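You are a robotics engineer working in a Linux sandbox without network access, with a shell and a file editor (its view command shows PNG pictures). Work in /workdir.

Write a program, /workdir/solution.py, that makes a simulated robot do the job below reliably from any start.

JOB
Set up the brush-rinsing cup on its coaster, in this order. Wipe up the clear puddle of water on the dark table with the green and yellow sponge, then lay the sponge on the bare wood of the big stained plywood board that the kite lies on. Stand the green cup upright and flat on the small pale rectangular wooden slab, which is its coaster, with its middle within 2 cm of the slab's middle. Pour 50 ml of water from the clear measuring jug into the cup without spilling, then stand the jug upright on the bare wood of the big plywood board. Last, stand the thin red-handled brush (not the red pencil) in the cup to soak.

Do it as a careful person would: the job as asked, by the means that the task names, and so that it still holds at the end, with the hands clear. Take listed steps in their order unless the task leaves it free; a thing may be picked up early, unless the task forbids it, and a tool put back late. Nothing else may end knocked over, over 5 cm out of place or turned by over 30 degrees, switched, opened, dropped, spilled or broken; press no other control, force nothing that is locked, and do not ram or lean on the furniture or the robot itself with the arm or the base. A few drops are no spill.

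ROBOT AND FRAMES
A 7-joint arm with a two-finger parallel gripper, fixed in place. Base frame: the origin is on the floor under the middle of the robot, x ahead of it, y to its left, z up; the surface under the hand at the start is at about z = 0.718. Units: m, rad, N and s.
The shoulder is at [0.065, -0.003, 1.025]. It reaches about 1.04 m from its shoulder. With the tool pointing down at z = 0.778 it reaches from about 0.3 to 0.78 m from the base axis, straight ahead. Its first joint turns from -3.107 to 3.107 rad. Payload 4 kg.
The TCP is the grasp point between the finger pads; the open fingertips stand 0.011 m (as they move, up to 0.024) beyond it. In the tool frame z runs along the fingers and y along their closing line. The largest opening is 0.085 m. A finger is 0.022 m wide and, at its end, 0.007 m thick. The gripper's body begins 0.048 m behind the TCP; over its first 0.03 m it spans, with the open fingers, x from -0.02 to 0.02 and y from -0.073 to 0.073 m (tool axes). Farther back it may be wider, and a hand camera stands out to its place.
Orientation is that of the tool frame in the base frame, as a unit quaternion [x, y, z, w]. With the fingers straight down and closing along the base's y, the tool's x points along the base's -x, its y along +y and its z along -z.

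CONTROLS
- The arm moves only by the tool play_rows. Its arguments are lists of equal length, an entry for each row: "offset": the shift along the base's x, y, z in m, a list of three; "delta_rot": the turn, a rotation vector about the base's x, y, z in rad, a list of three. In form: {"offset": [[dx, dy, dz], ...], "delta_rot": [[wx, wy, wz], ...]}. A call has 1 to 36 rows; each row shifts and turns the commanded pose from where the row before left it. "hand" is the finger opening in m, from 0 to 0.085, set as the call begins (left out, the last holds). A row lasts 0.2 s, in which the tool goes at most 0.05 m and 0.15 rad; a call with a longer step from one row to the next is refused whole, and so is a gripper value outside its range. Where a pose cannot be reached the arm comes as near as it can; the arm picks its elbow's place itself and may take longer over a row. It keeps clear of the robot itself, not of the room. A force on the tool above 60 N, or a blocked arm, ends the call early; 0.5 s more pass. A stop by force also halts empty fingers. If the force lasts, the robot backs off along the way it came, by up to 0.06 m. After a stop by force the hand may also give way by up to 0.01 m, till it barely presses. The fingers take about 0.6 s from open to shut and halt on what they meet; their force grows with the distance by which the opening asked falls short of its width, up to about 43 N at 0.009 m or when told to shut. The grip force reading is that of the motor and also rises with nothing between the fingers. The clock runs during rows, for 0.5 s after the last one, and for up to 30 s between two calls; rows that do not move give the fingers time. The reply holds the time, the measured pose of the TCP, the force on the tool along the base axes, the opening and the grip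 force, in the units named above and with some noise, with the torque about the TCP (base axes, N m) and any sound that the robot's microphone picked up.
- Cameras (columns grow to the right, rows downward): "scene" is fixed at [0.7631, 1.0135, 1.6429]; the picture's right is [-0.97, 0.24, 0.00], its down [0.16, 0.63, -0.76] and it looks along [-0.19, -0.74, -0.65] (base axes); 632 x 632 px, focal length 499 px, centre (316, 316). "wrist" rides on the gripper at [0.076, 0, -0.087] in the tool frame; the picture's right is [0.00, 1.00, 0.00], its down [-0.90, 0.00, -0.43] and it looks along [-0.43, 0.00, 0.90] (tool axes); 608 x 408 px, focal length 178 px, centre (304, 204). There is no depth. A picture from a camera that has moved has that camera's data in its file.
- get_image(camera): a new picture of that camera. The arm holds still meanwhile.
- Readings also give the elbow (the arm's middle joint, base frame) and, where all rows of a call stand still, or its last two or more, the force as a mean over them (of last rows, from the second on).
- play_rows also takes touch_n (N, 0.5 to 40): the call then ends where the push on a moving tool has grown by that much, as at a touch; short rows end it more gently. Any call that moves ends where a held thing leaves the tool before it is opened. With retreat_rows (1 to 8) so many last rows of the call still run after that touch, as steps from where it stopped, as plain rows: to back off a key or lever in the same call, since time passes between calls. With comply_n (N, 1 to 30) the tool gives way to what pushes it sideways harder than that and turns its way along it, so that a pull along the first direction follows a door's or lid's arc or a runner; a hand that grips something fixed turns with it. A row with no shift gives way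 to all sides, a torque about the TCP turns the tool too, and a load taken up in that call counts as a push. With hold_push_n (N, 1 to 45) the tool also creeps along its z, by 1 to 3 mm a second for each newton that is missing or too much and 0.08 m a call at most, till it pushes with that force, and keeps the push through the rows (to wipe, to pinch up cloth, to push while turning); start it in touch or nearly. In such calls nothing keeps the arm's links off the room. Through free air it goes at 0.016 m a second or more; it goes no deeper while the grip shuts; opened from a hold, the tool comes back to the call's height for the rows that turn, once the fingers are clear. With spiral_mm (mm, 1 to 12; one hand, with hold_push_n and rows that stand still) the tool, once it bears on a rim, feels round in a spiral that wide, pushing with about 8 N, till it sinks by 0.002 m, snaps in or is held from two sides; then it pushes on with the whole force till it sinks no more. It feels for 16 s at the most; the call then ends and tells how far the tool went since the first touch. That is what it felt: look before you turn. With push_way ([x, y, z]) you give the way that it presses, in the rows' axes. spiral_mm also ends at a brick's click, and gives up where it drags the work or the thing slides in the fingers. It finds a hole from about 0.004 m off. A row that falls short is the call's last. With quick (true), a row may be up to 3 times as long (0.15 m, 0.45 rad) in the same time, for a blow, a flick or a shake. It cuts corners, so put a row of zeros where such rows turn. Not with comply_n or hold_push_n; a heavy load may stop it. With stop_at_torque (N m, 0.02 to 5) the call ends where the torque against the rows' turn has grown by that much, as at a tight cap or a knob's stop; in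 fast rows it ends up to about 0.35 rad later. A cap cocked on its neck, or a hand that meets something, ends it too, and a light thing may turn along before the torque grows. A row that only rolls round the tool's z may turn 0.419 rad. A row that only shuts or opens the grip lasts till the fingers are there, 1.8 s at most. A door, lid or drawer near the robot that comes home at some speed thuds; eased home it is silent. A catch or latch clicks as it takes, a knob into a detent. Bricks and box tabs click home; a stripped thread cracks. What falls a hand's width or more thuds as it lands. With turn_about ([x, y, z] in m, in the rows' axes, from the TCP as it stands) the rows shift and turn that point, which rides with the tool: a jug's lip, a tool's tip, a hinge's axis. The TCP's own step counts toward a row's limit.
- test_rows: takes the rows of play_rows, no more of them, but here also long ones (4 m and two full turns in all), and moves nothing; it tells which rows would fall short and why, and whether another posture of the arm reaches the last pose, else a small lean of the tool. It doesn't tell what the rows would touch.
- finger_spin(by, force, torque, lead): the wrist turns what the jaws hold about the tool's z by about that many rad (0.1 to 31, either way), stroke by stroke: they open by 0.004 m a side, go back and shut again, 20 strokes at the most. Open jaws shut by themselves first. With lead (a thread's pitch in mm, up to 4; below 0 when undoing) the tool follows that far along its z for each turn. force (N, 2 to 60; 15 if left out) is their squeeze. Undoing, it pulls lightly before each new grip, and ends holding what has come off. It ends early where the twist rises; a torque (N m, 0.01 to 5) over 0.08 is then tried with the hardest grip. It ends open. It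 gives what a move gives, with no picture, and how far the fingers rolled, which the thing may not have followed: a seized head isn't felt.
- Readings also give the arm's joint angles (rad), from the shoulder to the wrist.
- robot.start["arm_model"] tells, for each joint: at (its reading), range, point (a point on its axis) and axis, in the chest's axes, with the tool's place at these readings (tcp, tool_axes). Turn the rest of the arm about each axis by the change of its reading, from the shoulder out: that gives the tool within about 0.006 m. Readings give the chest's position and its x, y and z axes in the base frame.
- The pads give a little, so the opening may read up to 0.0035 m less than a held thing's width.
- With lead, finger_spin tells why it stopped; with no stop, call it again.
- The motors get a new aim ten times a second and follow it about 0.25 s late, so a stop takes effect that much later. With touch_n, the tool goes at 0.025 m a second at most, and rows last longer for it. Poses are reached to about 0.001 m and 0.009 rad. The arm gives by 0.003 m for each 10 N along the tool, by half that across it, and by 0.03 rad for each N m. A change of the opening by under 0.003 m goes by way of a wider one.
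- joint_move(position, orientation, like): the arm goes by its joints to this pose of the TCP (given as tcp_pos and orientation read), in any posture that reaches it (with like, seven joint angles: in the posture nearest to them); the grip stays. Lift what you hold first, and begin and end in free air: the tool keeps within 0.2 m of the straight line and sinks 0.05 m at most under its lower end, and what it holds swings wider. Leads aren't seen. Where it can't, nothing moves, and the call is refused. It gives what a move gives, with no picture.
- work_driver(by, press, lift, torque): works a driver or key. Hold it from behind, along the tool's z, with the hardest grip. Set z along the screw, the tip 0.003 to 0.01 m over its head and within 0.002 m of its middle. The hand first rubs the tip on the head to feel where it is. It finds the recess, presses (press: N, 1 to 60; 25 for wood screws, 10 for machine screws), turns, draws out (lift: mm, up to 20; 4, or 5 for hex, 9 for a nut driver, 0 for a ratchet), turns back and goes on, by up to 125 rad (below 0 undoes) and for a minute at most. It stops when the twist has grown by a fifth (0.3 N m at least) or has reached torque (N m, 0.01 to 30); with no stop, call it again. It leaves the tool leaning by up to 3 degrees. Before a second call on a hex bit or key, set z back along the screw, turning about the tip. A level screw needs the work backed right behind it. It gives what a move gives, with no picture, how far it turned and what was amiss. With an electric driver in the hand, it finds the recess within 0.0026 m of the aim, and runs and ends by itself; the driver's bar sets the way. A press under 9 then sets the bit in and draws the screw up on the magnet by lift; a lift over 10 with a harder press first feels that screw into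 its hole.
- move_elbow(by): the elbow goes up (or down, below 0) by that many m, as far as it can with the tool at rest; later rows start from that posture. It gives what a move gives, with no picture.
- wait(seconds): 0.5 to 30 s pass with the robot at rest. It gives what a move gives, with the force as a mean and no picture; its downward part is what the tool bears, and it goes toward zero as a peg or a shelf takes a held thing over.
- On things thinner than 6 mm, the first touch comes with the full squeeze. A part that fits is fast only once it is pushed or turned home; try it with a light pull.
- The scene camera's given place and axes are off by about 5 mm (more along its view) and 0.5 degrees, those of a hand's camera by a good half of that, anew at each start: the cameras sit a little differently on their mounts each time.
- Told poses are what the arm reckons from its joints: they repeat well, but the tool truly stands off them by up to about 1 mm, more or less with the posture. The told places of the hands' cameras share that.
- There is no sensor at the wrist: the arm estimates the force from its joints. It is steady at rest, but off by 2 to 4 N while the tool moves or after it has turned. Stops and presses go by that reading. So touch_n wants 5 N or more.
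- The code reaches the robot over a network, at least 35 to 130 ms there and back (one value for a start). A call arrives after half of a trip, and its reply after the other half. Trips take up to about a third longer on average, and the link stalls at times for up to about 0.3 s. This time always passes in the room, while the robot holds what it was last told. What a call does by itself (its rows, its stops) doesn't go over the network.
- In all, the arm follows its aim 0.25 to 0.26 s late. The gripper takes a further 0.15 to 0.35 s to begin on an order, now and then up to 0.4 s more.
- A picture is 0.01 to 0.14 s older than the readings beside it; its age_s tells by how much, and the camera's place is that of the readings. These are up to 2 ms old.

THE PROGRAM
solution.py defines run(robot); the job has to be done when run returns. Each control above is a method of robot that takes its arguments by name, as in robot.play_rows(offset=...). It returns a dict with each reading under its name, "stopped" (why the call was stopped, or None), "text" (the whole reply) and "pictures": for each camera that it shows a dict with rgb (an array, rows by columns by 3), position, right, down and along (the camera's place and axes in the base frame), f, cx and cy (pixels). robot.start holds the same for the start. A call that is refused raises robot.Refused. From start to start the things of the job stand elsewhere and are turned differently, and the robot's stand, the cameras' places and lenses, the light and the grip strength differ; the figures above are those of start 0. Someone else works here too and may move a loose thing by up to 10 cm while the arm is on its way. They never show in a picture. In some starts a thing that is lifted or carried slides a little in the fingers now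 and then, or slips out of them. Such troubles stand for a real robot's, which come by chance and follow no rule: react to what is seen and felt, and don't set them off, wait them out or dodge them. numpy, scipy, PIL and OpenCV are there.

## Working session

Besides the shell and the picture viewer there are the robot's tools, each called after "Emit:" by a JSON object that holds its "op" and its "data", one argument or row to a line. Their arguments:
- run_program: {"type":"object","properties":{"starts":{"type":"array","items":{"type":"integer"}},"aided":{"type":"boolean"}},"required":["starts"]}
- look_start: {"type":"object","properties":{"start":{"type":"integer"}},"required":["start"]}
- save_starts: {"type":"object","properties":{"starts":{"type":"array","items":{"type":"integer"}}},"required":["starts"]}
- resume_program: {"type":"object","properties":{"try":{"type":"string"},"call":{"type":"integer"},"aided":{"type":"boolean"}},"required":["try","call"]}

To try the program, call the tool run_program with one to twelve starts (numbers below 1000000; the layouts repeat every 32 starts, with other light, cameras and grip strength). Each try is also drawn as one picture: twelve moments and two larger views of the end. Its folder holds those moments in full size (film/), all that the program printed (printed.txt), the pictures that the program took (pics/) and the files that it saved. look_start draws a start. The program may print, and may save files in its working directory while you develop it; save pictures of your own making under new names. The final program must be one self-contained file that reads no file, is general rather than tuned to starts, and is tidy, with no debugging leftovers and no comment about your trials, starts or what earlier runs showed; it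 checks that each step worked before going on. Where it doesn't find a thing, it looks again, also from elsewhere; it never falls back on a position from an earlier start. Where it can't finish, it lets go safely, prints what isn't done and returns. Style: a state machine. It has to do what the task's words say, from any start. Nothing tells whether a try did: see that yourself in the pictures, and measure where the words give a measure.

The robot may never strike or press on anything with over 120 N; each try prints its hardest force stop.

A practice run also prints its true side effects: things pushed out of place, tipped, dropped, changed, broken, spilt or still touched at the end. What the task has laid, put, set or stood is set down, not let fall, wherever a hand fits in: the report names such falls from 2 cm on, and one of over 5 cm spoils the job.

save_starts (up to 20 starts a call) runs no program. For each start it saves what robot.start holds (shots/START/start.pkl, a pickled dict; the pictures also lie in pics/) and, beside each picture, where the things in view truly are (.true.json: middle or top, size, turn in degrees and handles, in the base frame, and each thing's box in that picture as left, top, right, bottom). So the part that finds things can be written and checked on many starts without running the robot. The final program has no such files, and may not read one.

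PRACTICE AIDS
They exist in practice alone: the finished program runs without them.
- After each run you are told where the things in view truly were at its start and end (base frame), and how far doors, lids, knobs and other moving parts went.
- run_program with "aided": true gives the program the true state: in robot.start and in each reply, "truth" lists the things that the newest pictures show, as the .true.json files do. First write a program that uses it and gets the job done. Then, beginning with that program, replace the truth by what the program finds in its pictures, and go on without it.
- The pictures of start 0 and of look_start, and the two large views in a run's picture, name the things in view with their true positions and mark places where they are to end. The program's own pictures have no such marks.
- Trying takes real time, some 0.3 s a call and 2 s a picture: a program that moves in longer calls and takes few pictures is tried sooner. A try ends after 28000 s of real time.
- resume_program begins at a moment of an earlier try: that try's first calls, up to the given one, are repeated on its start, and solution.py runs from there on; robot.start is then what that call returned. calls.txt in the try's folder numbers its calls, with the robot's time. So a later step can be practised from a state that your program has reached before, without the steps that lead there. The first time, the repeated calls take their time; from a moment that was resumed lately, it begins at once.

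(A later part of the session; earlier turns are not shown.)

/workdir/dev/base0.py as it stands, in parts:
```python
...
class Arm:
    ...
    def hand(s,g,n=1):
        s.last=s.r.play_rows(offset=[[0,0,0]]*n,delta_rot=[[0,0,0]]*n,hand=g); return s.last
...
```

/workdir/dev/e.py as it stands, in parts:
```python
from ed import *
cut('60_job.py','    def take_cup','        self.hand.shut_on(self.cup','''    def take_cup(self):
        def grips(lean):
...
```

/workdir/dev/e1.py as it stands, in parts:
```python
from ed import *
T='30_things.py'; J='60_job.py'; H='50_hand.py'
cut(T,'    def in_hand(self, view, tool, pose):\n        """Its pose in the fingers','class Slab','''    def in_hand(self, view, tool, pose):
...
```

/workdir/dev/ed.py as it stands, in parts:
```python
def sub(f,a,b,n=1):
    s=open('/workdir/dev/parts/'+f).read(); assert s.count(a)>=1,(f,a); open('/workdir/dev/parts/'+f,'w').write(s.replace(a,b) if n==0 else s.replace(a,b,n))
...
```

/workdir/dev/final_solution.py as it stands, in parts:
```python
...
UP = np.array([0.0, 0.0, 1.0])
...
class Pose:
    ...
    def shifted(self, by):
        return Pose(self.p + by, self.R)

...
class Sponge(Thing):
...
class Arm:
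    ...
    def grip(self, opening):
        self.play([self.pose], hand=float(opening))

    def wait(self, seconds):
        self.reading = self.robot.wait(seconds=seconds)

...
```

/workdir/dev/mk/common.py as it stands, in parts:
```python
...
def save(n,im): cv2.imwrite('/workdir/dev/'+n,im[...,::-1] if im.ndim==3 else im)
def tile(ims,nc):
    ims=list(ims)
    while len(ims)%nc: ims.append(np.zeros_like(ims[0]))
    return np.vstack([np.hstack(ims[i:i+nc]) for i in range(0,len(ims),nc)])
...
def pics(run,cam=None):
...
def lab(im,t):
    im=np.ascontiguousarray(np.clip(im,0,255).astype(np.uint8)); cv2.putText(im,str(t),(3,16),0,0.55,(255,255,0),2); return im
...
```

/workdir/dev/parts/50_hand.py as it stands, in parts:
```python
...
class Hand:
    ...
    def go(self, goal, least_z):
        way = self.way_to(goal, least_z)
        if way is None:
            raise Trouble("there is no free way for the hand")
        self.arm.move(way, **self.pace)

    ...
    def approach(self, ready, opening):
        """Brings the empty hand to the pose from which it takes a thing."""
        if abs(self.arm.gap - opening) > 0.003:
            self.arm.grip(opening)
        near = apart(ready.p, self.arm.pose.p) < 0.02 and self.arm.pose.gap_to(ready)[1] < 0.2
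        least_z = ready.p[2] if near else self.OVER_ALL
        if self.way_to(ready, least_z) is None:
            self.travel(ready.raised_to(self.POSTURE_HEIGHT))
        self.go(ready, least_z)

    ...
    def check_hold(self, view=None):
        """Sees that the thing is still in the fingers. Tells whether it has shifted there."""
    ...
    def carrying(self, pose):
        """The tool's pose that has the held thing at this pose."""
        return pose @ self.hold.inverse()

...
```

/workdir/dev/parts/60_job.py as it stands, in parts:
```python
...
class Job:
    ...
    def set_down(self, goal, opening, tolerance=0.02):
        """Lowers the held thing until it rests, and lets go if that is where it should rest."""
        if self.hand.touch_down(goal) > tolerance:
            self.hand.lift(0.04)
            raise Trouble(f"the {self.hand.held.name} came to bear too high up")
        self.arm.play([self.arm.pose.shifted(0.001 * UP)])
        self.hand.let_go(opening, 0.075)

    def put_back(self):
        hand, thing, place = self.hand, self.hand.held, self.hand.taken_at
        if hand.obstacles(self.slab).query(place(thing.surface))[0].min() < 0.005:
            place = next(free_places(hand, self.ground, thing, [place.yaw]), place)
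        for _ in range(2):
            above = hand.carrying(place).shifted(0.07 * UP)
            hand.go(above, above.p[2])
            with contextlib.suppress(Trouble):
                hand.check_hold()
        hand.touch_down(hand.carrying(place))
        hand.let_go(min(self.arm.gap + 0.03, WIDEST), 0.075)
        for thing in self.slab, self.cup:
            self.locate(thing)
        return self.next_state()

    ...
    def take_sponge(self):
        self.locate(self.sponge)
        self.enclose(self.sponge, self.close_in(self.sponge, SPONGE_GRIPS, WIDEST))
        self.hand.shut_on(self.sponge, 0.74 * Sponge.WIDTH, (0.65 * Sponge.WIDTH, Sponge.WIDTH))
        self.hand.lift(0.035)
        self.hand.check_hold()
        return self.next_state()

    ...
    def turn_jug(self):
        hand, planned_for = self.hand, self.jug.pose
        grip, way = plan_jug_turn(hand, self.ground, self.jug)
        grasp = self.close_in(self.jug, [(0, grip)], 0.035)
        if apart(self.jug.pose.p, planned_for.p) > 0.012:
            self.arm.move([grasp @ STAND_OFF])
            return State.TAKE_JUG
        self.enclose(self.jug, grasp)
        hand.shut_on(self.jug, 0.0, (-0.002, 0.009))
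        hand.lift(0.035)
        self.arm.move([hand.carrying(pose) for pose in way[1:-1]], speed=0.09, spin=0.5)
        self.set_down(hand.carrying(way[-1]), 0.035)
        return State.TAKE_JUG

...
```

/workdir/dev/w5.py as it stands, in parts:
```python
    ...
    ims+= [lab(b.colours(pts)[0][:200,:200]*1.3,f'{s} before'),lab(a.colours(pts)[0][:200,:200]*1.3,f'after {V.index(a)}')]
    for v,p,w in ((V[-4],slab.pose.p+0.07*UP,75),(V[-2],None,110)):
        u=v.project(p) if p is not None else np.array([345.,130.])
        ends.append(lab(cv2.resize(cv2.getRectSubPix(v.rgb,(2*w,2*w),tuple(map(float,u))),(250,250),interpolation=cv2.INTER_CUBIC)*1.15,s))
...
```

```bash
cd /workdir/dev; python - <<'E'
from common import *
P=pics((30,78),'wrist')[12:20]+pics((30,80),'wrist')[28:40]
save('b.png',tile([lab(cv2.resize(p['rgb'][20:380,64:544],(280,210),interpolation=cv2.INTER_AREA),p['name'][:3]) for p in P],5))
for p in P[8:]: print(p['name'],p['position'].round(3))
E
sed -n 26,40p ../runs/030_start78/calls.txt | cut -c1-60 | paste - - - - -; sed -n 76,112p ../runs/030_start80/calls.txt | cut -c1-60 | paste - - - - -
```

```text
097_wrist [0.488 0.562 1.091]
100_wrist [0.584 0.521 1.014]
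103_wrist [0.585 0.521 0.984]
105_wrist [0.584 0.524 0.939]
119_wrist [0.584 0.524 1.01 ]
121_wrist [0.584 0.52  1.047]
127_wrist [0.335 0.286 1.093]
129_wrist [0.336 0.288 1.091]
132_wrist [0.487 0.559 1.092]
134_wrist [0.584 0.504 1.014]
136_wrist [0.583 0.507 0.984]
138_wrist [0.582 0.51  0.941]
26 50.9 s play_rows	27 50.9 s get_image	28 52.6 s play_rows	29 55.0 s play_rows	30 55.1 s get_image
31 56.2 s wait	32 57.7 s play_rows	33 57.8 s get_image	34 59.1 s play_rows	35 59.2 s get_image
36 64.1 s play_rows	37 65.3 s play_rows	38 67.6 s play_rows	39 70.8 s play_rows	40 70.8 s get_image
76 136.9 s get_image	77 139.9 s play_rows	78 140.0 s get_image	79 141.5 s play_rows	80 144.0 s play_rows
81 144.0 s get_image	82 145.6 s play_rows	83 145.7 s get_image	84 148.0 s play_rows	85 148.1 s get_image
86 149.2 s play_rows	87 151.0 s play_rows	88 156.3 s play_rows	89 157.7 s play_rows	90 158.5 s play_rows
91 159.7 s play_rows	92 160.5 s play_rows	93 161.9 s play_rows	94 163.9 s play_rows	95 164.9 s wait
96 170.3 s play_rows	97 170.3 s get_image	98 172.7 s play_rows	99 172.8 s get_image	100 178.5 s play_rows
101 179.8 s play_rows	102 182.2 s play_rows	103 185.1 s play_rows	104 185.2 s get_image	105 186.7 s play_rows
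106 186.8 s get_image	107 189.7 s play_rows	108 189.8 s get_image	109 192.6 s play_rows	110 192.7 s get_image
111 194.3 s play_rows	112 194.3 s get_image			
```

View /workdir/dev/b.png

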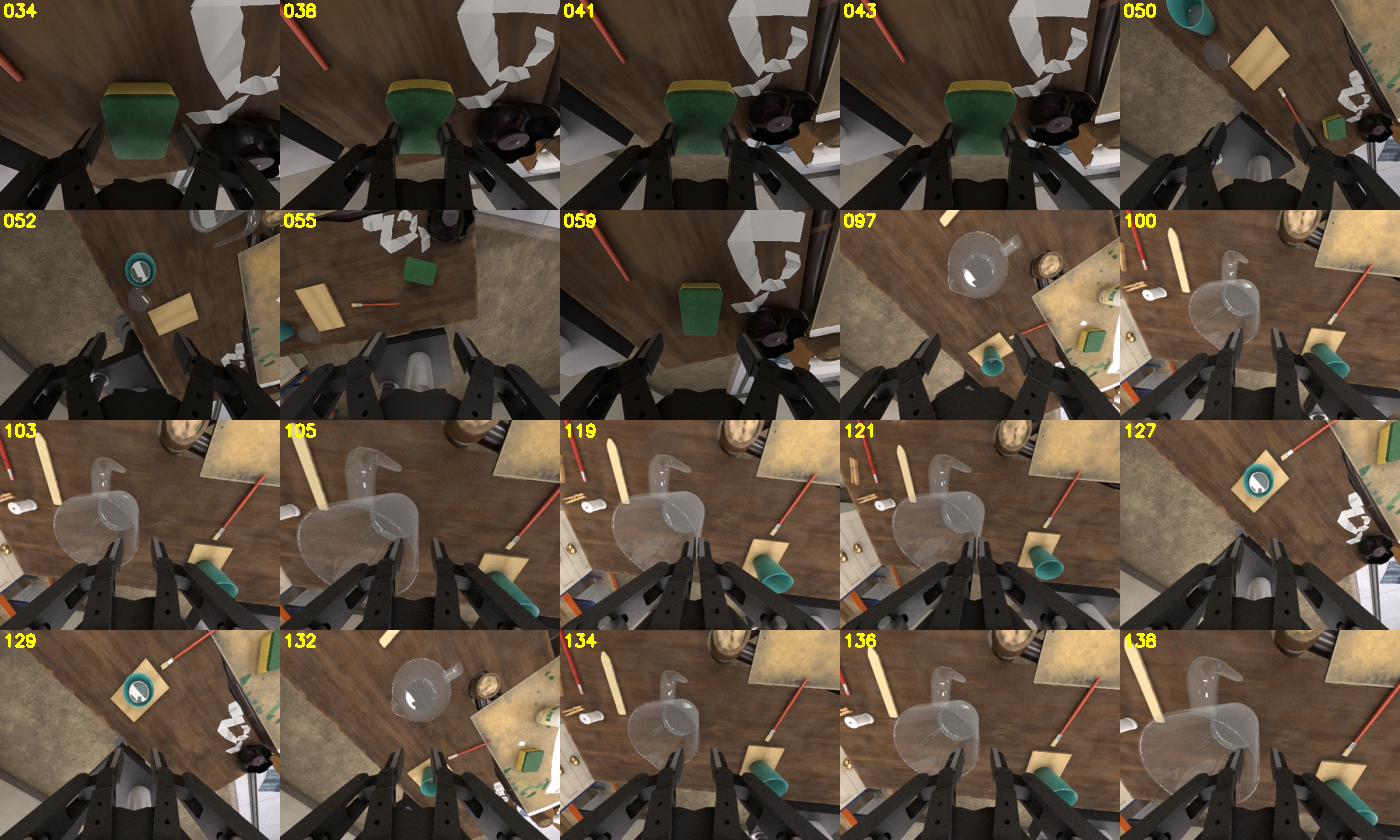

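```bash
cd /workdir/dev; cp final_solution.py final_028.py; python - <<'E'
from ed import *
sub('60_job.py','(0.65 * Sponge.WIDTH, Sponge.WIDTH)','(0.4 * Sponge.WIDTH, Sponge.WIDTH)')
sub('50_hand.py','''        self.arm.grip(opening)
        self.opening, self.gaps''','''        self.arm.grip(opening)
        self.arm.wait(0.5)
        self.opening, self.gaps''')
sub('60_job.py','''        for _ in range(2):
            above = hand.carrying(place).shifted(0.07 * UP)
            hand.go(above, above.p[2])
            with contextlib.suppress(Trouble):
                hand.check_hold()
''','''        clearance = 0.07
        for _ in range(2):
            above = hand.carrying(place).shifted(clearance * UP)
            hand.go(above, above.p[2])
            with contextlib.suppress(Trouble):
                hand.check_hold()
                clearance = 0.04
''')
sub('60_job.py','self.set_down(hand.carrying(way[-1]), 0.035)','self.set_down(hand.carrying(way[-1]), 0.035, tolerance=0.04)')
E
python final.py | tail -1; sh build.sh; cp final_solution.py ../solution.py; diff final_028.py final_solution.py; grep -c DBG ../solution.py
```

```text
2112 lines; longest 100
1304a1305
>         self.arm.wait(0.5)
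1804a1806
>         clearance = 0.07
1806c1808
<             above = hand.carrying(place).shifted(0.07 * UP)
---
>             above = hand.carrying(place).shifted(clearance * UP)
1809a1812
>                 clearance = 0.04
1839c1842
<         self.hand.shut_on(self.sponge, 0.74 * Sponge.WIDTH, (0.65 * Sponge.WIDTH, Sponge.WIDTH))
---
>         self.hand.shut_on(self.sponge, 0.74 * Sponge.WIDTH, (0.4 * Sponge.WIDTH, Sponge.WIDTH))
1968c1971
<         self.set_down(hand.carrying(way[-1]), 0.035)
---
>         self.set_down(hand.carrying(way[-1]), 0.035, tolerance=0.04)
0
```

Emit:
{"op": "run_program", "data": {
  "starts": [87,88,89,90,91,92,93,94,95,96,110,114]
}}

```text
start 87: the program ran to its end; ended at 359 s after 189 calls; force stops 0; side effects: none; picture: runs/032_start87/film.png
truly, at the start (base frame, m): sponge middle [0.247, -0.137, 0.734]; plywood work board top [0.91, -0.13, 0.72], turned -90.0 degrees; rinse cup middle [0.328, 0.292, 0.761], turned -87.0 degrees; dye sample board middle [0.35, 0.1, 0.722], turned -90.0 degrees; measuring jug middle [0.52, 0.415, 0.79], turned 176.0 degrees; glue brush middle [0.528, 0.045, 0.721], turned -105.0 degrees
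truly, at the end (base frame, m): sponge middle [0.7, -0.092, 0.736]; plywood work board top [0.91, -0.13, 0.72], turned -90.0 degrees; rinse cup middle [0.35, 0.099, 0.77], turned -88.0 degrees; dye sample board middle [0.35, 0.1, 0.722], turned -90.0 degrees; measuring jug middle [0.681, 0.097, 0.792], turned 177.0 degrees; glue brush middle [0.348, 0.124, 0.803], turned -81.0 degrees; paper offcut middle [0.552, -0.17, 0.719], its own corners [[0.532, -0.157, 0.723], [0.535, -0.194, 0.719], [0.567, -0.205, 0.718], [0.568, -0.146, 0.718]], 100% lying open; paper scrap middle [0.713, -0.017, 0.721], its own corners [[0.7, -0.013, 0.72], [0.715, -0.03, 0.72], [0.724, -0.024, 0.72], [0.712, -0.003, 0.72]], 100% lying open; paper offcut middle [0.522, -0.203, 0.719], its own corners [[0.5, -0.173, 0.718], [0.469, -0.196, 0.718], [0.558, -0.236, 0.718], [0.555, -0.203, 0.718]], 100% lying open; paper offcut middle [0.547, -0.264, 0.72], its own corners [[0.542, -0.239, 0.718], [0.533, -0.28, 0.718], [0.558, -0.273, 0.72], [0.559, -0.253, 0.718]], 100% lying open; paper offcut middle [0.49, -0.237, 0.72], its own corners [[0.468, -0.198, 0.718], [0.478, -0.25, 0.722], [0.507, -0.28, 0.718], [0.499, -0.176, 0.718]], 100% lying open; glue jar middle [0.818, 0.046, 0.766], turned -58.0 degrees; paper offcut middle [0.523, -0.285, 0.72], its own corners [[0.502, -0.277, 0.719], [0.507, -0.287, 0.719], [0.545, -0.3, 0.718], [0.531, -0.278, 0.718]], 100% lying open; paper offcut middle [0.485, -0.308, 0.72], its own corners [[0.449, -0.294, 0.718], [0.46, -0.32, 0.718], [0.494, -0.323, 0.721], [0.518, -0.295, 0.718]], 100% lying open; line spool middle [0.505, -0.378, 0.738], turned -70.0 degrees; glue jar cap middle [0.903, 0.027, 0.727], turned -90.0 degrees
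Poured 49 ml.
The job is done.

start 88: the program ran to its end; ended at 325 s after 171 calls; force stops 0; side effects: none; picture: runs/032_start88/film.png
truly, at the start (base frame, m): sponge middle [0.249, -0.198, 0.734]; plywood work board top [0.91, -0.13, 0.72], turned -90.0 degrees; rinse cup middle [0.32, 0.3, 0.761], turned -90.0 degrees; dye sample board middle [0.35, 0.1, 0.722], turned -90.0 degrees; measuring jug middle [0.487, 0.352, 0.79], turned 37.0 degrees; glue brush middle [0.409, -0.083, 0.721], turned -155.0 degrees
truly, at the end (base frame, m): sponge middle [0.7, -0.088, 0.736]; plywood work board top [0.91, -0.13, 0.72], turned -90.0 degrees; rinse cup middle [0.349, 0.101, 0.77], turned -90.0 degrees; dye sample board middle [0.35, 0.1, 0.722], turned -90.0 degrees; measuring jug middle [0.686, 0.078, 0.792], turned -139.0 degrees; glue brush middle [0.338, 0.123, 0.802], turned -66.0 degrees; paper offcut middle [0.552, -0.17, 0.719], its own corners [[0.532, -0.157, 0.723], [0.535, -0.194, 0.719], [0.567, -0.205, 0.718], [0.568, -0.146, 0.718]], 100% lying open; paper scrap middle [0.713, -0.017, 0.721], its own corners [[0.7, -0.013, 0.72], [0.715, -0.03, 0.72], [0.724, -0.024, 0.72], [0.712, -0.003, 0.72]], 100% lying open; paper offcut middle [0.522, -0.203, 0.719], its own corners [[0.5, -0.173, 0.718], [0.469, -0.196, 0.718], [0.558, -0.236, 0.718], [0.555, -0.203, 0.718]], 100% lying open; glue jar middle [0.818, 0.046, 0.766], turned -58.0 degrees; paper offcut middle [0.49, -0.237, 0.72], its own corners [[0.468, -0.198, 0.718], [0.478, -0.25, 0.722], [0.507, -0.28, 0.718], [0.499, -0.176, 0.718]], 100% lying open; paper offcut middle [0.547, -0.264, 0.72], its own corners [[0.542, -0.239, 0.718], [0.533, -0.28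, 0.718], [0.558, -0.273, 0.72], [0.559, -0.253, 0.718]], 100% lying open; paper offcut middle [0.523, -0.285, 0.72], its own corners [[0.502, -0.277, 0.719], [0.507, -0.287, 0.719], [0.545, -0.3, 0.718], [0.531, -0.278, 0.718]], 100% lying open; paper offcut middle [0.485, -0.308, 0.72], its own corners [[0.449, -0.294, 0.718], [0.46, -0.32, 0.718], [0.494, -0.323, 0.721], [0.518, -0.295, 0.718]], 100% lying open; glue jar cap middle [0.903, 0.027, 0.727], turned -90.0 degrees; line spool middle [0.505, -0.378, 0.738], turned -70.0 degrees
Poured 49 ml.
The job is done.

start 89: the program ran to its end; ended at 341 s after 167 calls; force stops 0; side effects: none; picture: runs/032_start89/film.png
truly, at the start (base frame, m): sponge middle [0.307, -0.07, 0.734]; plywood work board top [0.91, 0.07, 0.72], turned -90.0 degrees; rinse cup middle [0.314, 0.481, 0.761], turned 160.0 degrees; dye sample board middle [0.35, 0.3, 0.722], turned -90.0 degrees; measuring jug middle [0.395, 0.618, 0.79], turned 177.0 degrees; glue brush middle [0.412, 0.143, 0.721], turned -43.0 degrees; paper offcut middle [0.552, 0.03, 0.719], its own corners [[0.532, 0.043, 0.723], [0.535, 0.006, 0.719], [0.567, -0.005, 0.718], [0.568, 0.055, 0.718]], 100% lying open; paper offcut middle [0.522, -0.003, 0.719], its own corners [[0.5, 0.027, 0.718], [0.469, 0.005, 0.718], [0.558, -0.036, 0.718], [0.555, -0.003, 0.718]], 100% lying open; paper offcut middle [0.49, -0.037, 0.72], its own corners [[0.468, 0.002, 0.718], [0.478, -0.05, 0.722], [0.507, -0.08, 0.718], [0.499, 0.024, 0.718]], 100% lying open
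truly, at the end (base frame, m): sponge middle [0.737, 0.272, 0.736]; plywood work board top [0.91, 0.07, 0.72], turned -90.0 degrees; rinse cup middle [0.35, 0.302, 0.77], turned 160.0 degrees; dye sample board middle [0.35, 0.3, 0.722], turned -90.0 degrees; measuring jug middle [0.688, 0.097, 0.792], turned -134.0 degrees; glue brush middle [0.332, 0.318, 0.802], turned -41.0 degrees; paper scrap middle [0.713, 0.183, 0.721], its own corners [[0.7, 0.188, 0.72], [0.715, 0.17, 0.72], [0.724, 0.176, 0.72], [0.712, 0.197, 0.72]], 100% lying open; glue jar middle [0.818, 0.246, 0.766], turned -58.0 degrees; paper offcut middle [0.552, 0.03, 0.719], its own corners [[0.532, 0.043, 0.723], [0.535, 0.006, 0.719], [0.567, -0.005, 0.718], [0.568, 0.055, 0.718]], 100% lying open; glue jar cap middle [0.903, 0.227, 0.727], turned -90.0 degrees; stirring stick middle [0.957, 0.327, 0.798], turned 150.0 degrees; stirring stick middle [0.958, 0.354, 0.81], turned 147.0 degrees; paper offcut middle [0.522, -0.003, 0.719], its own corners [[0.5, 0.027, 0.718], [0.469, 0.005, 0.718], [0.558, -0.036, 0.718], [0.555, -0.003, 0.718]], 100% lying open; dye pail middle [0.986, 0.306, 0.772], turned -76.0 degrees; paper offcut middle [0.49, -0.037, 0.72], its own corners [[0.468, 0.002, 0.718], [0.478, -0.05, 0.722], [0.507, -0.08, 0.718], [0.499, 0.024, 0.718]], 100% lying open; paper offcut middle [0.547, -0.064, 0.72], its own corners [[0.542, -0.039, 0.718], [0.533, -0.08, 0.718], [0.558, -0.073, 0.72], [0.559, -0.053, 0.718]], 100% lying open
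Poured 49 ml.
The job is done.

start 90: the program ran to its end; ended at 350 s after 180 calls; force stops 0; side effects: none; picture: runs/032_start90/film.png
truly, at the start (base frame, m): sponge middle [0.301, 0.024, 0.734]; plywood work board top [0.91, 0.07, 0.72], turned -90.0 degrees; rinse cup middle [0.306, 0.487, 0.761], turned 152.0 degrees; dye sample board middle [0.34, 0.298, 0.722], turned -158.0 degrees; measuring jug middle [0.471, 0.519, 0.79], turned -170.0 degrees; glue brush middle [0.525, 0.273, 0.721], turned 95.0 degrees
truly, at the end (base frame, m): sponge middle [0.735, 0.272, 0.736]; plywood work board top [0.91, 0.07, 0.72], turned -90.0 degrees; rinse cup middle [0.339, 0.298, 0.77], turned 152.0 degrees; dye sample board middle [0.34, 0.298, 0.722], turned -158.0 degrees; measuring jug middle [0.684, 0.118, 0.792], turned 155.0 degrees; glue brush middle [0.342, 0.274, 0.802], turned 98.0 degrees; paper scrap middle [0.713, 0.183, 0.721], its own corners [[0.7, 0.188, 0.72], [0.715, 0.17, 0.72], [0.724, 0.176, 0.72], [0.712, 0.197, 0.72]], 100% lying open; glue jar middle [0.818, 0.246, 0.766], turned -58.0 degrees; paper offcut middle [0.552, 0.03, 0.719], its own corners [[0.532, 0.043, 0.723], [0.535, 0.006, 0.719], [0.567, -0.005, 0.718], [0.568, 0.055, 0.718]], 100% lying open; glue jar cap middle [0.903, 0.227, 0.727], turned -90.0 degrees; stirring stick middle [0.957, 0.327, 0.798], turned 150.0 degrees; stirring stick middle [0.958, 0.354, 0.81], turned 147.0 degrees; paper offcut middle [0.522, -0.003, 0.719], its own corners [[0.5, 0.027, 0.718], [0.469, 0.005, 0.718], [0.558, -0.036, 0.718], [0.555, -0.003, 0.718]], 100% lying open; dye pail middle [0.986, 0.306, 0.772], turned -76.0 degrees; paper offcut middle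 [0.49, -0.037, 0.72], its own corners [[0.468, 0.002, 0.718], [0.478, -0.05, 0.722], [0.507, -0.08, 0.718], [0.499, 0.024, 0.718]], 100% lying open; paper offcut middle [0.547, -0.064, 0.72], its own corners [[0.542, -0.039, 0.718], [0.533, -0.08, 0.718], [0.558, -0.073, 0.72], [0.559, -0.053, 0.718]], 100% lying open
Poured 47 ml.
The job is done.

start 91: the program ran to its end; ended at 316 s after 167 calls; force stops 0; side effects: none; picture: runs/032_start91/film.png
truly, at the start (base frame, m): sponge middle [0.351, -0.118, 0.734]; plywood work board top [0.91, -0.03, 0.72], turned -90.0 degrees; rinse cup middle [0.31, 0.399, 0.761], turned -111.0 degrees; dye sample board middle [0.35, 0.2, 0.722], turned -90.0 degrees; measuring jug middle [0.539, 0.423, 0.79], turned -43.0 degrees; glue brush middle [0.468, 0.059, 0.721], turned -37.0 degrees
truly, at the end (base frame, m): sponge middle [0.699, 0.006, 0.736]; plywood work board top [0.91, -0.03, 0.72], turned -90.0 degrees; rinse cup middle [0.351, 0.198, 0.77], turned -112.0 degrees; dye sample board middle [0.35, 0.2, 0.722], turned -90.0 degrees; measuring jug middle [0.681, 0.179, 0.792], turned -131.0 degrees; glue brush middle [0.331, 0.212, 0.802], turned -38.0 degrees; paper offcut middle [0.552, -0.07, 0.719], its own corners [[0.532, -0.057, 0.723], [0.535, -0.094, 0.719], [0.567, -0.105, 0.718], [0.568, -0.046, 0.718]], 100% lying open; paper scrap middle [0.713, 0.083, 0.721], its own corners [[0.7, 0.087, 0.72], [0.715, 0.07, 0.72], [0.724, 0.076, 0.72], [0.712, 0.097, 0.72]], 100% lying open; paper offcut middle [0.522, -0.103, 0.719], its own corners [[0.5, -0.073, 0.718], [0.469, -0.096, 0.718], [0.558, -0.136, 0.718], [0.555, -0.103, 0.718]], 100% lying open; paper offcut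 middle [0.547, -0.164, 0.72], its own corners [[0.542, -0.139, 0.718], [0.533, -0.18, 0.718], [0.558, -0.173, 0.72], [0.559, -0.153, 0.718]], 100% lying open; paper offcut middle [0.49, -0.137, 0.72], its own corners [[0.468, -0.098, 0.718], [0.478, -0.15, 0.722], [0.507, -0.18, 0.718], [0.499, -0.076, 0.718]], 100% lying open; paper offcut middle [0.523, -0.185, 0.72], its own corners [[0.502, -0.177, 0.719], [0.507, -0.187, 0.719], [0.545, -0.2, 0.718], [0.531, -0.178, 0.718]], 100% lying open; glue jar middle [0.818, 0.146, 0.766], turned -58.0 degrees; paper offcut middle [0.485, -0.208, 0.72], its own corners [[0.449, -0.194, 0.718], [0.46, -0.22, 0.718], [0.494, -0.223, 0.721], [0.518, -0.195, 0.718]], 100% lying open; line spool middle [0.505, -0.278, 0.738], turned -70.0 degrees; small open bag middle [0.505, -0.278, 0.734]
Poured 51 ml.
The job is done.

start 92: the program ran to its end; ended at 339 s after 175 calls; force stops 0; side effects: none; picture: runs/032_start92/film.png
truly, at the start (base frame, m): sponge middle [0.288, 0.02, 0.734]; plywood work board top [0.91, 0.02, 0.72], turned -90.0 degrees; rinse cup middle [0.337, 0.458, 0.761], turned -142.0 degrees; dye sample board middle [0.35, 0.25, 0.722], turned -90.0 degrees; measuring jug middle [0.527, 0.301, 0.79], turned 90.0 degrees; glue brush middle [0.447, 0.061, 0.721], turned -50.0 degrees; paper offcut middle [0.552, -0.02, 0.719], its own corners [[0.532, -0.007, 0.723], [0.535, -0.044, 0.719], [0.567, -0.055, 0.718], [0.568, 0.004, 0.718]], 100% lying open; paper offcut middle [0.522, -0.053, 0.719], its own corners [[0.5, -0.023, 0.718], [0.469, -0.046, 0.718], [0.558, -0.086, 0.718], [0.555, -0.053, 0.718]], 100% lying open; paper offcut middle [0.49, -0.087, 0.72], its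 own corners [[0.468, -0.048, 0.718], [0.478, -0.1, 0.722], [0.507, -0.13, 0.718], [0.499, -0.026, 0.718]], 100% lying open; paper offcut middle [0.547, -0.114, 0.72], its own corners [[0.542, -0.089, 0.718], [0.533, -0.13, 0.718], [0.558, -0.123, 0.72], [0.559, -0.103, 0.718]], 100% lying open; paper offcut middle [0.523, -0.135, 0.72], its own corners [[0.502, -0.127, 0.719], [0.507, -0.137, 0.719], [0.545, -0.15, 0.718], [0.531, -0.128, 0.718]], 100% lying open; paper offcut middle [0.485, -0.158, 0.72], its own corners [[0.449, -0.144, 0.718], [0.46, -0.17, 0.718], [0.494, -0.173, 0.721], [0.518, -0.145, 0.718]], 100% lying open; line spool middle [0.505, -0.228, 0.738], turned -70.0 degrees; small open bag middle [0.505, -0.228, 0.734]; paper scrap middle [0.713, 0.133, 0.721], its own corners [[0.7, 0.137, 0.72], [0.715, 0.12, 0.72], [0.724, 0.126, 0.72], [0.712, 0.147, 0.72]], 100% lying open
truly, at the end (base frame, m): sponge middle [0.698, 0.056, 0.736]; plywood work board top [0.91, 0.02, 0.72], turned -90.0 degrees; rinse cup middle [0.35, 0.249, 0.77], turned -143.0 degrees; dye sample board middle [0.35, 0.25, 0.722], turned -90.0 degrees; measuring jug middle [0.669, 0.245, 0.792], turned 167.0 degrees; paper offcut middle [0.552, -0.02, 0.719], its own corners [[0.532, -0.007, 0.723], [0.535, -0.044, 0.719], [0.567, -0.055, 0.718], [0.568, 0.004, 0.718]], 100% lying open; paper scrap middle [0.713, 0.133, 0.721], its own corners [[0.7, 0.137, 0.72], [0.715, 0.12, 0.72], [0.724, 0.126, 0.72], [0.712, 0.147, 0.72]], 100% lying open; paper offcut middle [0.522, -0.053, 0.719], its own corners [[0.5, -0.023, 0.718], [0.469, -0.046, 0.718], [0.558, -0.086, 0.718], [0.555, -0.053, 0.718]], 100% lying open; paper offcut middle [0.547, -0.114, 0.72], its own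 corners [[0.542, -0.089, 0.718], [0.533, -0.13, 0.718], [0.558, -0.123, 0.72], [0.559, -0.103, 0.718]], 100% lying open; paper offcut middle [0.49, -0.087, 0.72], its own corners [[0.468, -0.048, 0.718], [0.478, -0.1, 0.722], [0.507, -0.13, 0.718], [0.499, -0.026, 0.718]], 100% lying open; paper offcut middle [0.523, -0.135, 0.72], its own corners [[0.502, -0.127, 0.719], [0.507, -0.137, 0.719], [0.545, -0.15, 0.718], [0.531, -0.128, 0.718]], 100% lying open; glue jar middle [0.818, 0.196, 0.766], turned -58.0 degrees; paper offcut middle [0.485, -0.158, 0.72], its own corners [[0.449, -0.144, 0.718], [0.46, -0.17, 0.718], [0.494, -0.173, 0.721], [0.518, -0.145, 0.718]], 100% lying open; line spool middle [0.505, -0.228, 0.738], turned -70.0 degrees; small open bag middle [0.505, -0.228, 0.734]; glue jar cap middle [0.903, 0.177, 0.727], turned -90.0 degrees
Poured 46 ml.
The job is done.

start 93: the program ran to its end; ended at 463 s after 216 calls; force stops 0; side effects: none; picture: runs/032_start93/film.png
truly, at the start (base frame, m): sponge middle [0.379, -0.07, 0.734]; plywood work board top [0.91, 0.02, 0.72], turned -90.0 degrees; rinse cup middle [0.32, 0.45, 0.761], turned -90.0 degrees; dye sample board middle [0.35, 0.25, 0.722], turned -90.0 degrees; measuring jug middle [0.467, 0.399, 0.79], turned -3.0 degrees; glue brush middle [0.524, 0.121, 0.721], turned -137.0 degrees; paper offcut middle [0.49, -0.087, 0.72], its own corners [[0.468, -0.048, 0.718], [0.478, -0.1, 0.722], [0.507, -0.13, 0.718], [0.499, -0.026, 0.718]], 100% lying open; paper offcut middle [0.522, -0.053, 0.719], its own corners [[0.5, -0.023, 0.718], [0.469, -0.046, 0.718], [0.558, -0.086, 0.718], [0.555, -0.053, 0.718]], 100% lying open; paper offcut middle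 [0.485, -0.158, 0.72], its own corners [[0.449, -0.144, 0.718], [0.46, -0.17, 0.718], [0.494, -0.173, 0.721], [0.518, -0.145, 0.718]], 100% lying open; paper offcut middle [0.523, -0.135, 0.72], its own corners [[0.502, -0.127, 0.719], [0.507, -0.137, 0.719], [0.545, -0.15, 0.718], [0.531, -0.128, 0.718]], 100% lying open; paper offcut middle [0.547, -0.114, 0.72], its own corners [[0.542, -0.089, 0.718], [0.533, -0.13, 0.718], [0.558, -0.123, 0.72], [0.559, -0.103, 0.718]], 100% lying open; line spool middle [0.505, -0.228, 0.738], turned -70.0 degrees; paper offcut middle [0.552, -0.02, 0.719], its own corners [[0.532, -0.007, 0.723], [0.535, -0.044, 0.719], [0.567, -0.055, 0.718], [0.568, 0.004, 0.718]], 100% lying open; small open bag middle [0.505, -0.228, 0.734]
truly, at the end (base frame, m): sponge middle [0.701, 0.056, 0.736]; plywood work board top [0.91, 0.02, 0.72], turned -90.0 degrees; rinse cup middle [0.351, 0.25, 0.77], turned -90.0 degrees; dye sample board middle [0.35, 0.25, 0.722], turned -90.0 degrees; measuring jug middle [0.677, 0.225, 0.792], turned -128.0 degrees; glue brush middle [0.348, 0.273, 0.802], turned -83.0 degrees; paper offcut middle [0.552, -0.02, 0.719], its own corners [[0.532, -0.007, 0.723], [0.535, -0.044, 0.719], [0.567, -0.055, 0.718], [0.568, 0.004, 0.718]], 100% lying open; paper scrap middle [0.713, 0.133, 0.721], its own corners [[0.7, 0.137, 0.72], [0.715, 0.12, 0.72], [0.724, 0.126, 0.72], [0.712, 0.147, 0.72]], 100% lying open; paper offcut middle [0.522, -0.053, 0.719], its own corners [[0.5, -0.023, 0.718], [0.469, -0.046, 0.718], [0.558, -0.086, 0.718], [0.555, -0.053, 0.718]], 100% lying open; paper offcut middle [0.547, -0.114, 0.72], its own corners [[0.542, -0.089, 0.718], [0.533, -0.13, 0.718], [0.558, -0.123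, 0.72], [0.559, -0.103, 0.718]], 100% lying open; paper offcut middle [0.49, -0.087, 0.72], its own corners [[0.468, -0.048, 0.718], [0.478, -0.1, 0.722], [0.507, -0.13, 0.718], [0.499, -0.026, 0.718]], 100% lying open; paper offcut middle [0.523, -0.135, 0.72], its own corners [[0.502, -0.127, 0.719], [0.507, -0.137, 0.719], [0.545, -0.15, 0.718], [0.531, -0.128, 0.718]], 100% lying open; glue jar middle [0.818, 0.196, 0.766], turned -58.0 degrees; paper offcut middle [0.485, -0.158, 0.72], its own corners [[0.449, -0.144, 0.718], [0.46, -0.17, 0.718], [0.494, -0.173, 0.721], [0.518, -0.145, 0.718]], 100% lying open; line spool middle [0.505, -0.228, 0.738], turned -70.0 degrees; small open bag middle [0.505, -0.228, 0.734]
Poured 52 ml.
The job is done.

start 94: the program ran to its end; ended at 309 s after 164 calls; force stops 0; side effects: none; picture: runs/032_start94/film.png
truly, at the start (base frame, m): sponge middle [0.321, 0.006, 0.734]; plywood work board top [0.91, 0.07, 0.72], turned -90.0 degrees; rinse cup middle [0.32, 0.5, 0.761], turned -90.0 degrees; dye sample board middle [0.35, 0.3, 0.722], turned -90.0 degrees; measuring jug middle [0.545, 0.465, 0.79], turned 101.0 degrees; glue brush middle [0.462, 0.11, 0.721], turned 9.0 degrees
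truly, at the end (base frame, m): sponge middle [0.699, 0.107, 0.736]; plywood work board top [0.91, 0.07, 0.72], turned -90.0 degrees; rinse cup middle [0.349, 0.3, 0.77], turned -91.0 degrees; dye sample board middle [0.35, 0.3, 0.722], turned -90.0 degrees; measuring jug middle [0.68, 0.279, 0.792], turned -121.0 degrees; glue brush middle [0.329, 0.314, 0.802], turned -32.0 degrees; paper offcut middle [0.552, 0.03, 0.719], its own corners [[0.532, 0.043, 0.723], [0.535, 0.006, 0.719], [0.567, -0.005, 0.718], [0.568, 0.054, 0.718]], 100% lying open; paper scrap middle [0.713, 0.183, 0.721], its own corners [[0.7, 0.187, 0.72], [0.715, 0.17, 0.72], [0.724, 0.176, 0.72], [0.712, 0.197, 0.72]], 100% lying open; paper offcut middle [0.522, -0.003, 0.719], its own corners [[0.5, 0.027, 0.718], [0.469, 0.004, 0.718], [0.558, -0.036, 0.718], [0.555, -0.003, 0.718]], 100% lying open; paper offcut middle [0.547, -0.064, 0.72], its own corners [[0.542, -0.039, 0.718], [0.533, -0.08, 0.718], [0.558, -0.073, 0.72], [0.559, -0.053, 0.718]], 100% lying open; paper offcut middle [0.49, -0.037, 0.72], its own corners [[0.468, 0.002, 0.718], [0.478, -0.05, 0.722], [0.507, -0.08, 0.718], [0.499, 0.024, 0.718]], 100% lying open; paper offcut middle [0.523, -0.085, 0.72], its own corners [[0.502, -0.077, 0.719], [0.507, -0.087, 0.719], [0.545, -0.1, 0.718], [0.531, -0.078, 0.718]], 100% lying open; glue jar middle [0.818, 0.246, 0.766], turned -58.0 degrees; paper offcut middle [0.485, -0.108, 0.72], its own corners [[0.449, -0.094, 0.718], [0.46, -0.12, 0.718], [0.494, -0.123, 0.721], [0.518, -0.095, 0.718]], 100% lying open; line spool middle [0.505, -0.178, 0.738], turned -70.0 degrees; small open bag middle [0.505, -0.178, 0.734]
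Poured 49 ml.
The job is done.

start 95: the program ran to its end; ended at 347 s after 182 calls; force stops 0; side effects: none; picture: runs/032_start95/film.png
truly, at the start (base frame, m): sponge middle [0.268, -0.171, 0.734]; plywood work board top [0.91, -0.13, 0.72], turned -90.0 degrees; rinse cup middle [0.319, 0.283, 0.761], turned 7.0 degrees; dye sample board middle [0.35, 0.1, 0.722], turned -90.0 degrees; measuring jug middle [0.505, 0.318, 0.79], turned -167.0 degrees; glue brush middle [0.474, -0.074, 0.721], turned 88.0 degrees; paper offcut middle [0.49, -0.237, 0.72], its own corners [[0.468, -0.198, 0.718], [0.478, -0.25, 0.722], [0.507, -0.28, 0.718], [0.499, -0.176, 0.718]], 100% lying open; paper offcut middle [0.522, -0.203, 0.719], its own corners [[0.5, -0.173, 0.718], [0.469, -0.196, 0.718], [0.558, -0.236, 0.718], [0.555, -0.203, 0.718]], 100% lying open; paper offcut middle [0.552, -0.17, 0.719], its own corners [[0.532, -0.157, 0.723], [0.535, -0.194, 0.719], [0.567, -0.205, 0.718], [0.568, -0.146, 0.718]], 100% lying open
truly, at the end (base frame, m): sponge middle [0.7, -0.095, 0.736]; plywood work board top [0.91, -0.13, 0.72], turned -90.0 degrees; rinse cup middle [0.35, 0.1, 0.77], turned 8.0 degrees; dye sample board middle [0.35, 0.1, 0.722], turned -90.0 degrees; measuring jug middle [0.688, 0.102, 0.792], turned 153.0 degrees; glue brush middle [0.348, 0.076, 0.802], turned 87.0 degrees; paper offcut middle [0.552, -0.17, 0.719], its own corners [[0.532, -0.157, 0.723], [0.535, -0.194, 0.719], [0.567, -0.205, 0.718], [0.568, -0.146, 0.718]], 100% lying open; paper scrap middle [0.713, -0.017, 0.721], its own corners [[0.7, -0.013, 0.72], [0.715, -0.03, 0.72], [0.724, -0.024, 0.72], [0.712, -0.003, 0.72]], 100%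 lying open; paper offcut middle [0.522, -0.203, 0.719], its own corners [[0.5, -0.173, 0.718], [0.469, -0.196, 0.718], [0.558, -0.236, 0.718], [0.555, -0.203, 0.718]], 100% lying open; paper offcut middle [0.547, -0.264, 0.72], its own corners [[0.542, -0.239, 0.718], [0.533, -0.28, 0.718], [0.558, -0.273, 0.72], [0.559, -0.253, 0.718]], 100% lying open; paper offcut middle [0.49, -0.237, 0.72], its own corners [[0.468, -0.198, 0.718], [0.478, -0.25, 0.722], [0.507, -0.28, 0.718], [0.499, -0.176, 0.718]], 100% lying open; glue jar middle [0.818, 0.046, 0.766], turned -58.0 degrees; paper offcut middle [0.523, -0.285, 0.72], its own corners [[0.502, -0.277, 0.719], [0.507, -0.287, 0.719], [0.545, -0.3, 0.718], [0.531, -0.278, 0.718]], 100% lying open; paper offcut middle [0.485, -0.308, 0.72], its own corners [[0.449, -0.294, 0.718], [0.46, -0.32, 0.718], [0.494, -0.323, 0.721], [0.518, -0.295, 0.718]], 100% lying open; line spool middle [0.505, -0.378, 0.738], turned -70.0 degrees; glue jar cap middle [0.903, 0.027, 0.727], turned -90.0 degrees
Could not take the jug: the jug is no longer before the fingers
Poured 53 ml.
The job is done.

start 96: the program ran to its end; ended at 337 s after 173 calls; force stops 0; side effects: none; picture: runs/032_start96/film.png
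truly, at the start (base frame, m): sponge middle [0.413, -0.025, 0.734]; plywood work board top [0.91, 0.02, 0.72], turned -90.0 degrees; rinse cup middle [0.312, 0.442, 0.761], turned -170.0 degrees; dye sample board middle [0.35, 0.25, 0.722], turned -90.0 degrees; measuring jug middle [0.563, 0.39, 0.79], turned 20.0 degrees; glue brush middle [0.377, 0.115, 0.721], turned -158.0 degrees; paper offcut middle [0.552, -0.02, 0.719], its own corners [[0.532, -0.007, 0.723], [0.535, -0.044, 0.719], [0.567, -0.055, 0.718], [0.568, 0.004, 0.718]], 100% lying open; paper offcut middle [0.522, -0.053, 0.719], its own corners [[0.5, -0.023, 0.718], [0.469, -0.046, 0.718], [0.558, -0.086, 0.718], [0.555, -0.053, 0.718]], 100% lying open; paper offcut middle [0.49, -0.087, 0.72], its own corners [[0.468, -0.048, 0.718], [0.478, -0.1, 0.722], [0.507, -0.13, 0.718], [0.499, -0.026, 0.718]], 100% lying open; paper scrap middle [0.713, 0.133, 0.721], its own corners [[0.7, 0.137, 0.72], [0.715, 0.12, 0.72], [0.724, 0.126, 0.72], [0.712, 0.147, 0.72]], 100% lying open
truly, at the end (base frame, m): sponge middle [0.699, 0.056, 0.736]; plywood work board top [0.91, 0.02, 0.72], turned -90.0 degrees; rinse cup middle [0.351, 0.246, 0.77], turned -170.0 degrees; dye sample board middle [0.35, 0.25, 0.722], turned -90.0 degrees; measuring jug middle [0.674, 0.247, 0.792], turned 170.0 degrees; glue brush middle [0.375, 0.239, 0.802], turned 163.0 degrees; paper offcut middle [0.552, -0.02, 0.719], its own corners [[0.532, -0.007, 0.723], [0.535, -0.044, 0.719], [0.567, -0.055, 0.718], [0.568, 0.004, 0.718]], 100% lying open; paper scrap middle [0.713, 0.133, 0.721], its own corners [[0.7, 0.137, 0.72], [0.715, 0.12, 0.72], [0.724, 0.126, 0.72], [0.712, 0.147, 0.72]], 100% lying open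; paper offcut middle [0.522, -0.053, 0.719], its own corners [[0.5, -0.023, 0.718], [0.469, -0.046, 0.718], [0.558, -0.086, 0.718], [0.555, -0.053, 0.718]], 100% lying open; paper offcut middle [0.547, -0.114, 0.72], its own corners [[0.542, -0.089, 0.718], [0.533, -0.13, 0.718], [0.558, -0.123, 0.72], [0.559, -0.103, 0.718]], 100% lying open; paper offcut middle [0.49, -0.087, 0.72], its own corners [[0.468, -0.048, 0.718], [0.478, -0.1, 0.722], [0.507, -0.13, 0.718], [0.499, -0.026, 0.718]], 100% lying open; paper offcut middle [0.523, -0.135, 0.72], its own corners [[0.502, -0.127, 0.719], [0.507, -0.137, 0.719], [0.545, -0.15, 0.718], [0.531, -0.128, 0.718]], 100% lying open; glue jar middle [0.818, 0.196, 0.766], turned -58.0 degrees; paper offcut middle [0.485, -0.158, 0.72], its own corners [[0.449, -0.144, 0.718], [0.46, -0.17, 0.718], [0.494, -0.173, 0.721], [0.518, -0.145, 0.718]], 100% lying open; line spool middle [0.505, -0.228, 0.738], turned -70.0 degrees; small open bag middle [0.505, -0.228, 0.734]
Poured 50 ml.
The job is done.

start 110: the program ran to its end; ended at 369 s after 197 calls; force stops 0; side effects: none; picture: runs/032_start110/film.png
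truly, at the start (base frame, m): sponge middle [0.394, -0.074, 0.734]; plywood work board top [0.91, 0.07, 0.72], turned -90.0 degrees; rinse cup middle [0.306, 0.487, 0.761], turned 117.0 degrees; dye sample board middle [0.35, 0.3, 0.722], turned -90.0 degrees; measuring jug middle [0.539, 0.531, 0.79], turned -101.0 degrees; glue brush middle [0.325, 0.104, 0.721], turned 80.0 degrees; paper offcut middle [0.522, -0.003, 0.719], its own corners [[0.5, 0.027, 0.718], [0.469, 0.004, 0.718], [0.558, -0.036, 0.718], [0.555, -0.003, 0.718]], 100% lying open; paper offcut middle [0.49, -0.037, 0.72], its own corners [[0.468, 0.002, 0.718], [0.478, -0.05, 0.722], [0.507, -0.08, 0.718], [0.499, 0.024, 0.718]], 100% lying open; paper offcut middle [0.552, 0.03, 0.719], its own corners [[0.532, 0.043, 0.723], [0.535, 0.006, 0.719], [0.567, -0.005, 0.718], [0.568, 0.054, 0.718]], 100% lying open; paper offcut middle [0.547, -0.064, 0.72], its own corners [[0.542, -0.039, 0.718], [0.533, -0.08, 0.718], [0.558, -0.073, 0.72], [0.559, -0.053, 0.718]], 100% lying open; paper offcut middle [0.523, -0.085, 0.72], its own corners [[0.502, -0.077, 0.719], [0.507, -0.087, 0.719], [0.545, -0.1, 0.718], [0.531, -0.078, 0.718]], 100% lying open; paper offcut middle [0.485, -0.108, 0.72], its own corners [[0.449, -0.094, 0.718], [0.46, -0.12, 0.718], [0.494, -0.123, 0.721], [0.518, -0.095, 0.718]], 100% lying open; line spool middle [0.505, -0.178, 0.738], turned -70.0 degrees; small open bag middle [0.505, -0.178, 0.734]
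truly, at the end (base frame, m): sponge middle [0.7, 0.107, 0.736]; plywood work board top [0.91, 0.07, 0.72], turned -90.0 degrees; rinse cup middle [0.351, 0.3, 0.77], turned 113.0 degrees; dye sample board middle [0.35, 0.3, 0.722], turned -90.0 degrees; measuring jug middle [0.681, 0.291, 0.792], turned -177.0 degrees; glue brush middle [0.363, 0.28, 0.802], turned 123.0 degrees; paper offcut middle [0.552, 0.03, 0.719], its own corners [[0.532, 0.043, 0.723], [0.535, 0.006, 0.719], [0.567, -0.005, 0.718], [0.568, 0.054, 0.718]], 100% lying open; paper offcut middle [0.522, -0.003, 0.719], its own corners [[0.5, 0.027, 0.718], [0.469, 0.004, 0.718], [0.558, -0.036, 0.718], [0.555, -0.003, 0.718]], 100% lying open; paper scrap middle [0.713, 0.183, 0.721], its own corners [[0.7, 0.187, 0.72], [0.715, 0.17, 0.72], [0.724, 0.176, 0.72], [0.712, 0.197, 0.72]], 100% lying open; paper offcut middle [0.547, -0.064, 0.72], its own corners [[0.542, -0.039, 0.718], [0.533, -0.08, 0.718], [0.558, -0.073, 0.72], [0.559, -0.053, 0.718]], 100% lying open; paper offcut middle [0.49, -0.037, 0.72], its own corners [[0.468, 0.002, 0.718], [0.478, -0.05, 0.722], [0.507, -0.08, 0.718], [0.499, 0.024, 0.718]], 100% lying open; paper offcut middle [0.523, -0.085, 0.72], its own corners [[0.502, -0.077, 0.719], [0.507, -0.087, 0.719], [0.545, -0.1, 0.718], [0.531, -0.078, 0.718]], 100% lying open; glue jar middle [0.818, 0.246, 0.766], turned -58.0 degrees; paper offcut middle [0.485, -0.108, 0.72], its own corners [[0.449, -0.094, 0.718], [0.46, -0.12, 0.718], [0.494, -0.123, 0.721], [0.518, -0.095, 0.718]], 100% lying open; line spool middle [0.505, -0.178, 0.738], turned -70.0 degrees; small open bag middle [0.505, -0.178, 0.734]
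Poured 48 ml.
The job is done.

start 114: the program ran to its end; ended at 372 s after 190 calls; force stops 0; side effects: none; picture: runs/032_start114/film.png
truly, at the start (base frame, m): sponge middle [0.248, -0.2, 0.734]; plywood work board top [0.91, -0.03, 0.72], turned -90.0 degrees; rinse cup middle [0.306, 0.399, 0.761], turned -53.0 degrees; dye sample board middle [0.35, 0.2, 0.722], turned -90.0 degrees; measuring jug middle [0.49, 0.426, 0.79], turned -139.0 degrees; glue brush middle [0.37, 0.119, 0.721], turned -2.0 degrees
truly, at the end (base frame, m): sponge middle [0.7, 0.006, 0.736]; plywood work board top [0.91, -0.03, 0.72], turned -90.0 degrees; rinse cup middle [0.351, 0.201, 0.77], turned -52.0 degrees; dye sample board middle [0.35, 0.2, 0.722], turned -90.0 degrees; measuring jug middle [0.681, 0.2, 0.792], turned 161.0 degrees; glue brush middle [0.345, 0.225, 0.802], turned -73.0 degrees; paper offcut middle [0.552, -0.07, 0.719], its own corners [[0.532, -0.057, 0.723], [0.535, -0.094, 0.719], [0.567, -0.105, 0.718], [0.568, -0.046, 0.718]], 100% lying open; paper scrap middle [0.713, 0.083, 0.721], its own corners [[0.7, 0.087, 0.72], [0.715, 0.07, 0.72], [0.724, 0.076, 0.72], [0.712, 0.097, 0.72]], 100% lying open; paper offcut middle [0.522, -0.103, 0.719], its own corners [[0.5, -0.073, 0.718], [0.469, -0.096, 0.718], [0.558, -0.136, 0.718], [0.555, -0.103, 0.718]], 100% lying open; paper offcut middle [0.547, -0.164, 0.72], its own corners [[0.542, -0.139, 0.718], [0.533, -0.18, 0.718], [0.558, -0.173, 0.72], [0.559, -0.153, 0.718]], 100% lying open; paper offcut middle [0.49, -0.137, 0.72], its own corners [[0.468, -0.098, 0.718], [0.478, -0.15, 0.722], [0.507, -0.18, 0.718], [0.499, -0.076, 0.718]], 100% lying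 open; glue jar middle [0.818, 0.146, 0.766], turned -58.0 degrees; paper offcut middle [0.523, -0.185, 0.72], its own corners [[0.502, -0.177, 0.719], [0.507, -0.187, 0.719], [0.545, -0.2, 0.718], [0.531, -0.178, 0.718]], 100% lying open; paper offcut middle [0.485, -0.208, 0.72], its own corners [[0.449, -0.194, 0.718], [0.46, -0.22, 0.718], [0.494, -0.223, 0.721], [0.518, -0.195, 0.718]], 100% lying open; line spool middle [0.505, -0.278, 0.738], turned -70.0 degrees; small open bag middle [0.505, -0.278, 0.734]
Poured 52 ml.
The job is done.
```

```bash
cd /workdir/dev; rm -f a.png b.png; sed -i 's/np.array(\[345.,130.\])/np.array([304.,130.])/; s/(V\[-2\],None,110)/(V[-2],None,130)/' w5.py; python w5.py 032; python - <<'E'
from common import *
a=cv2.imread('a.png'); b=cv2.imread('b.png'); b=cv2.resize(b,(1200,800),interpolation=cv2.INTER_AREA); cv2.imwrite('a.png',np.vstack([a,b]))
E
```

```text
(no output)
```

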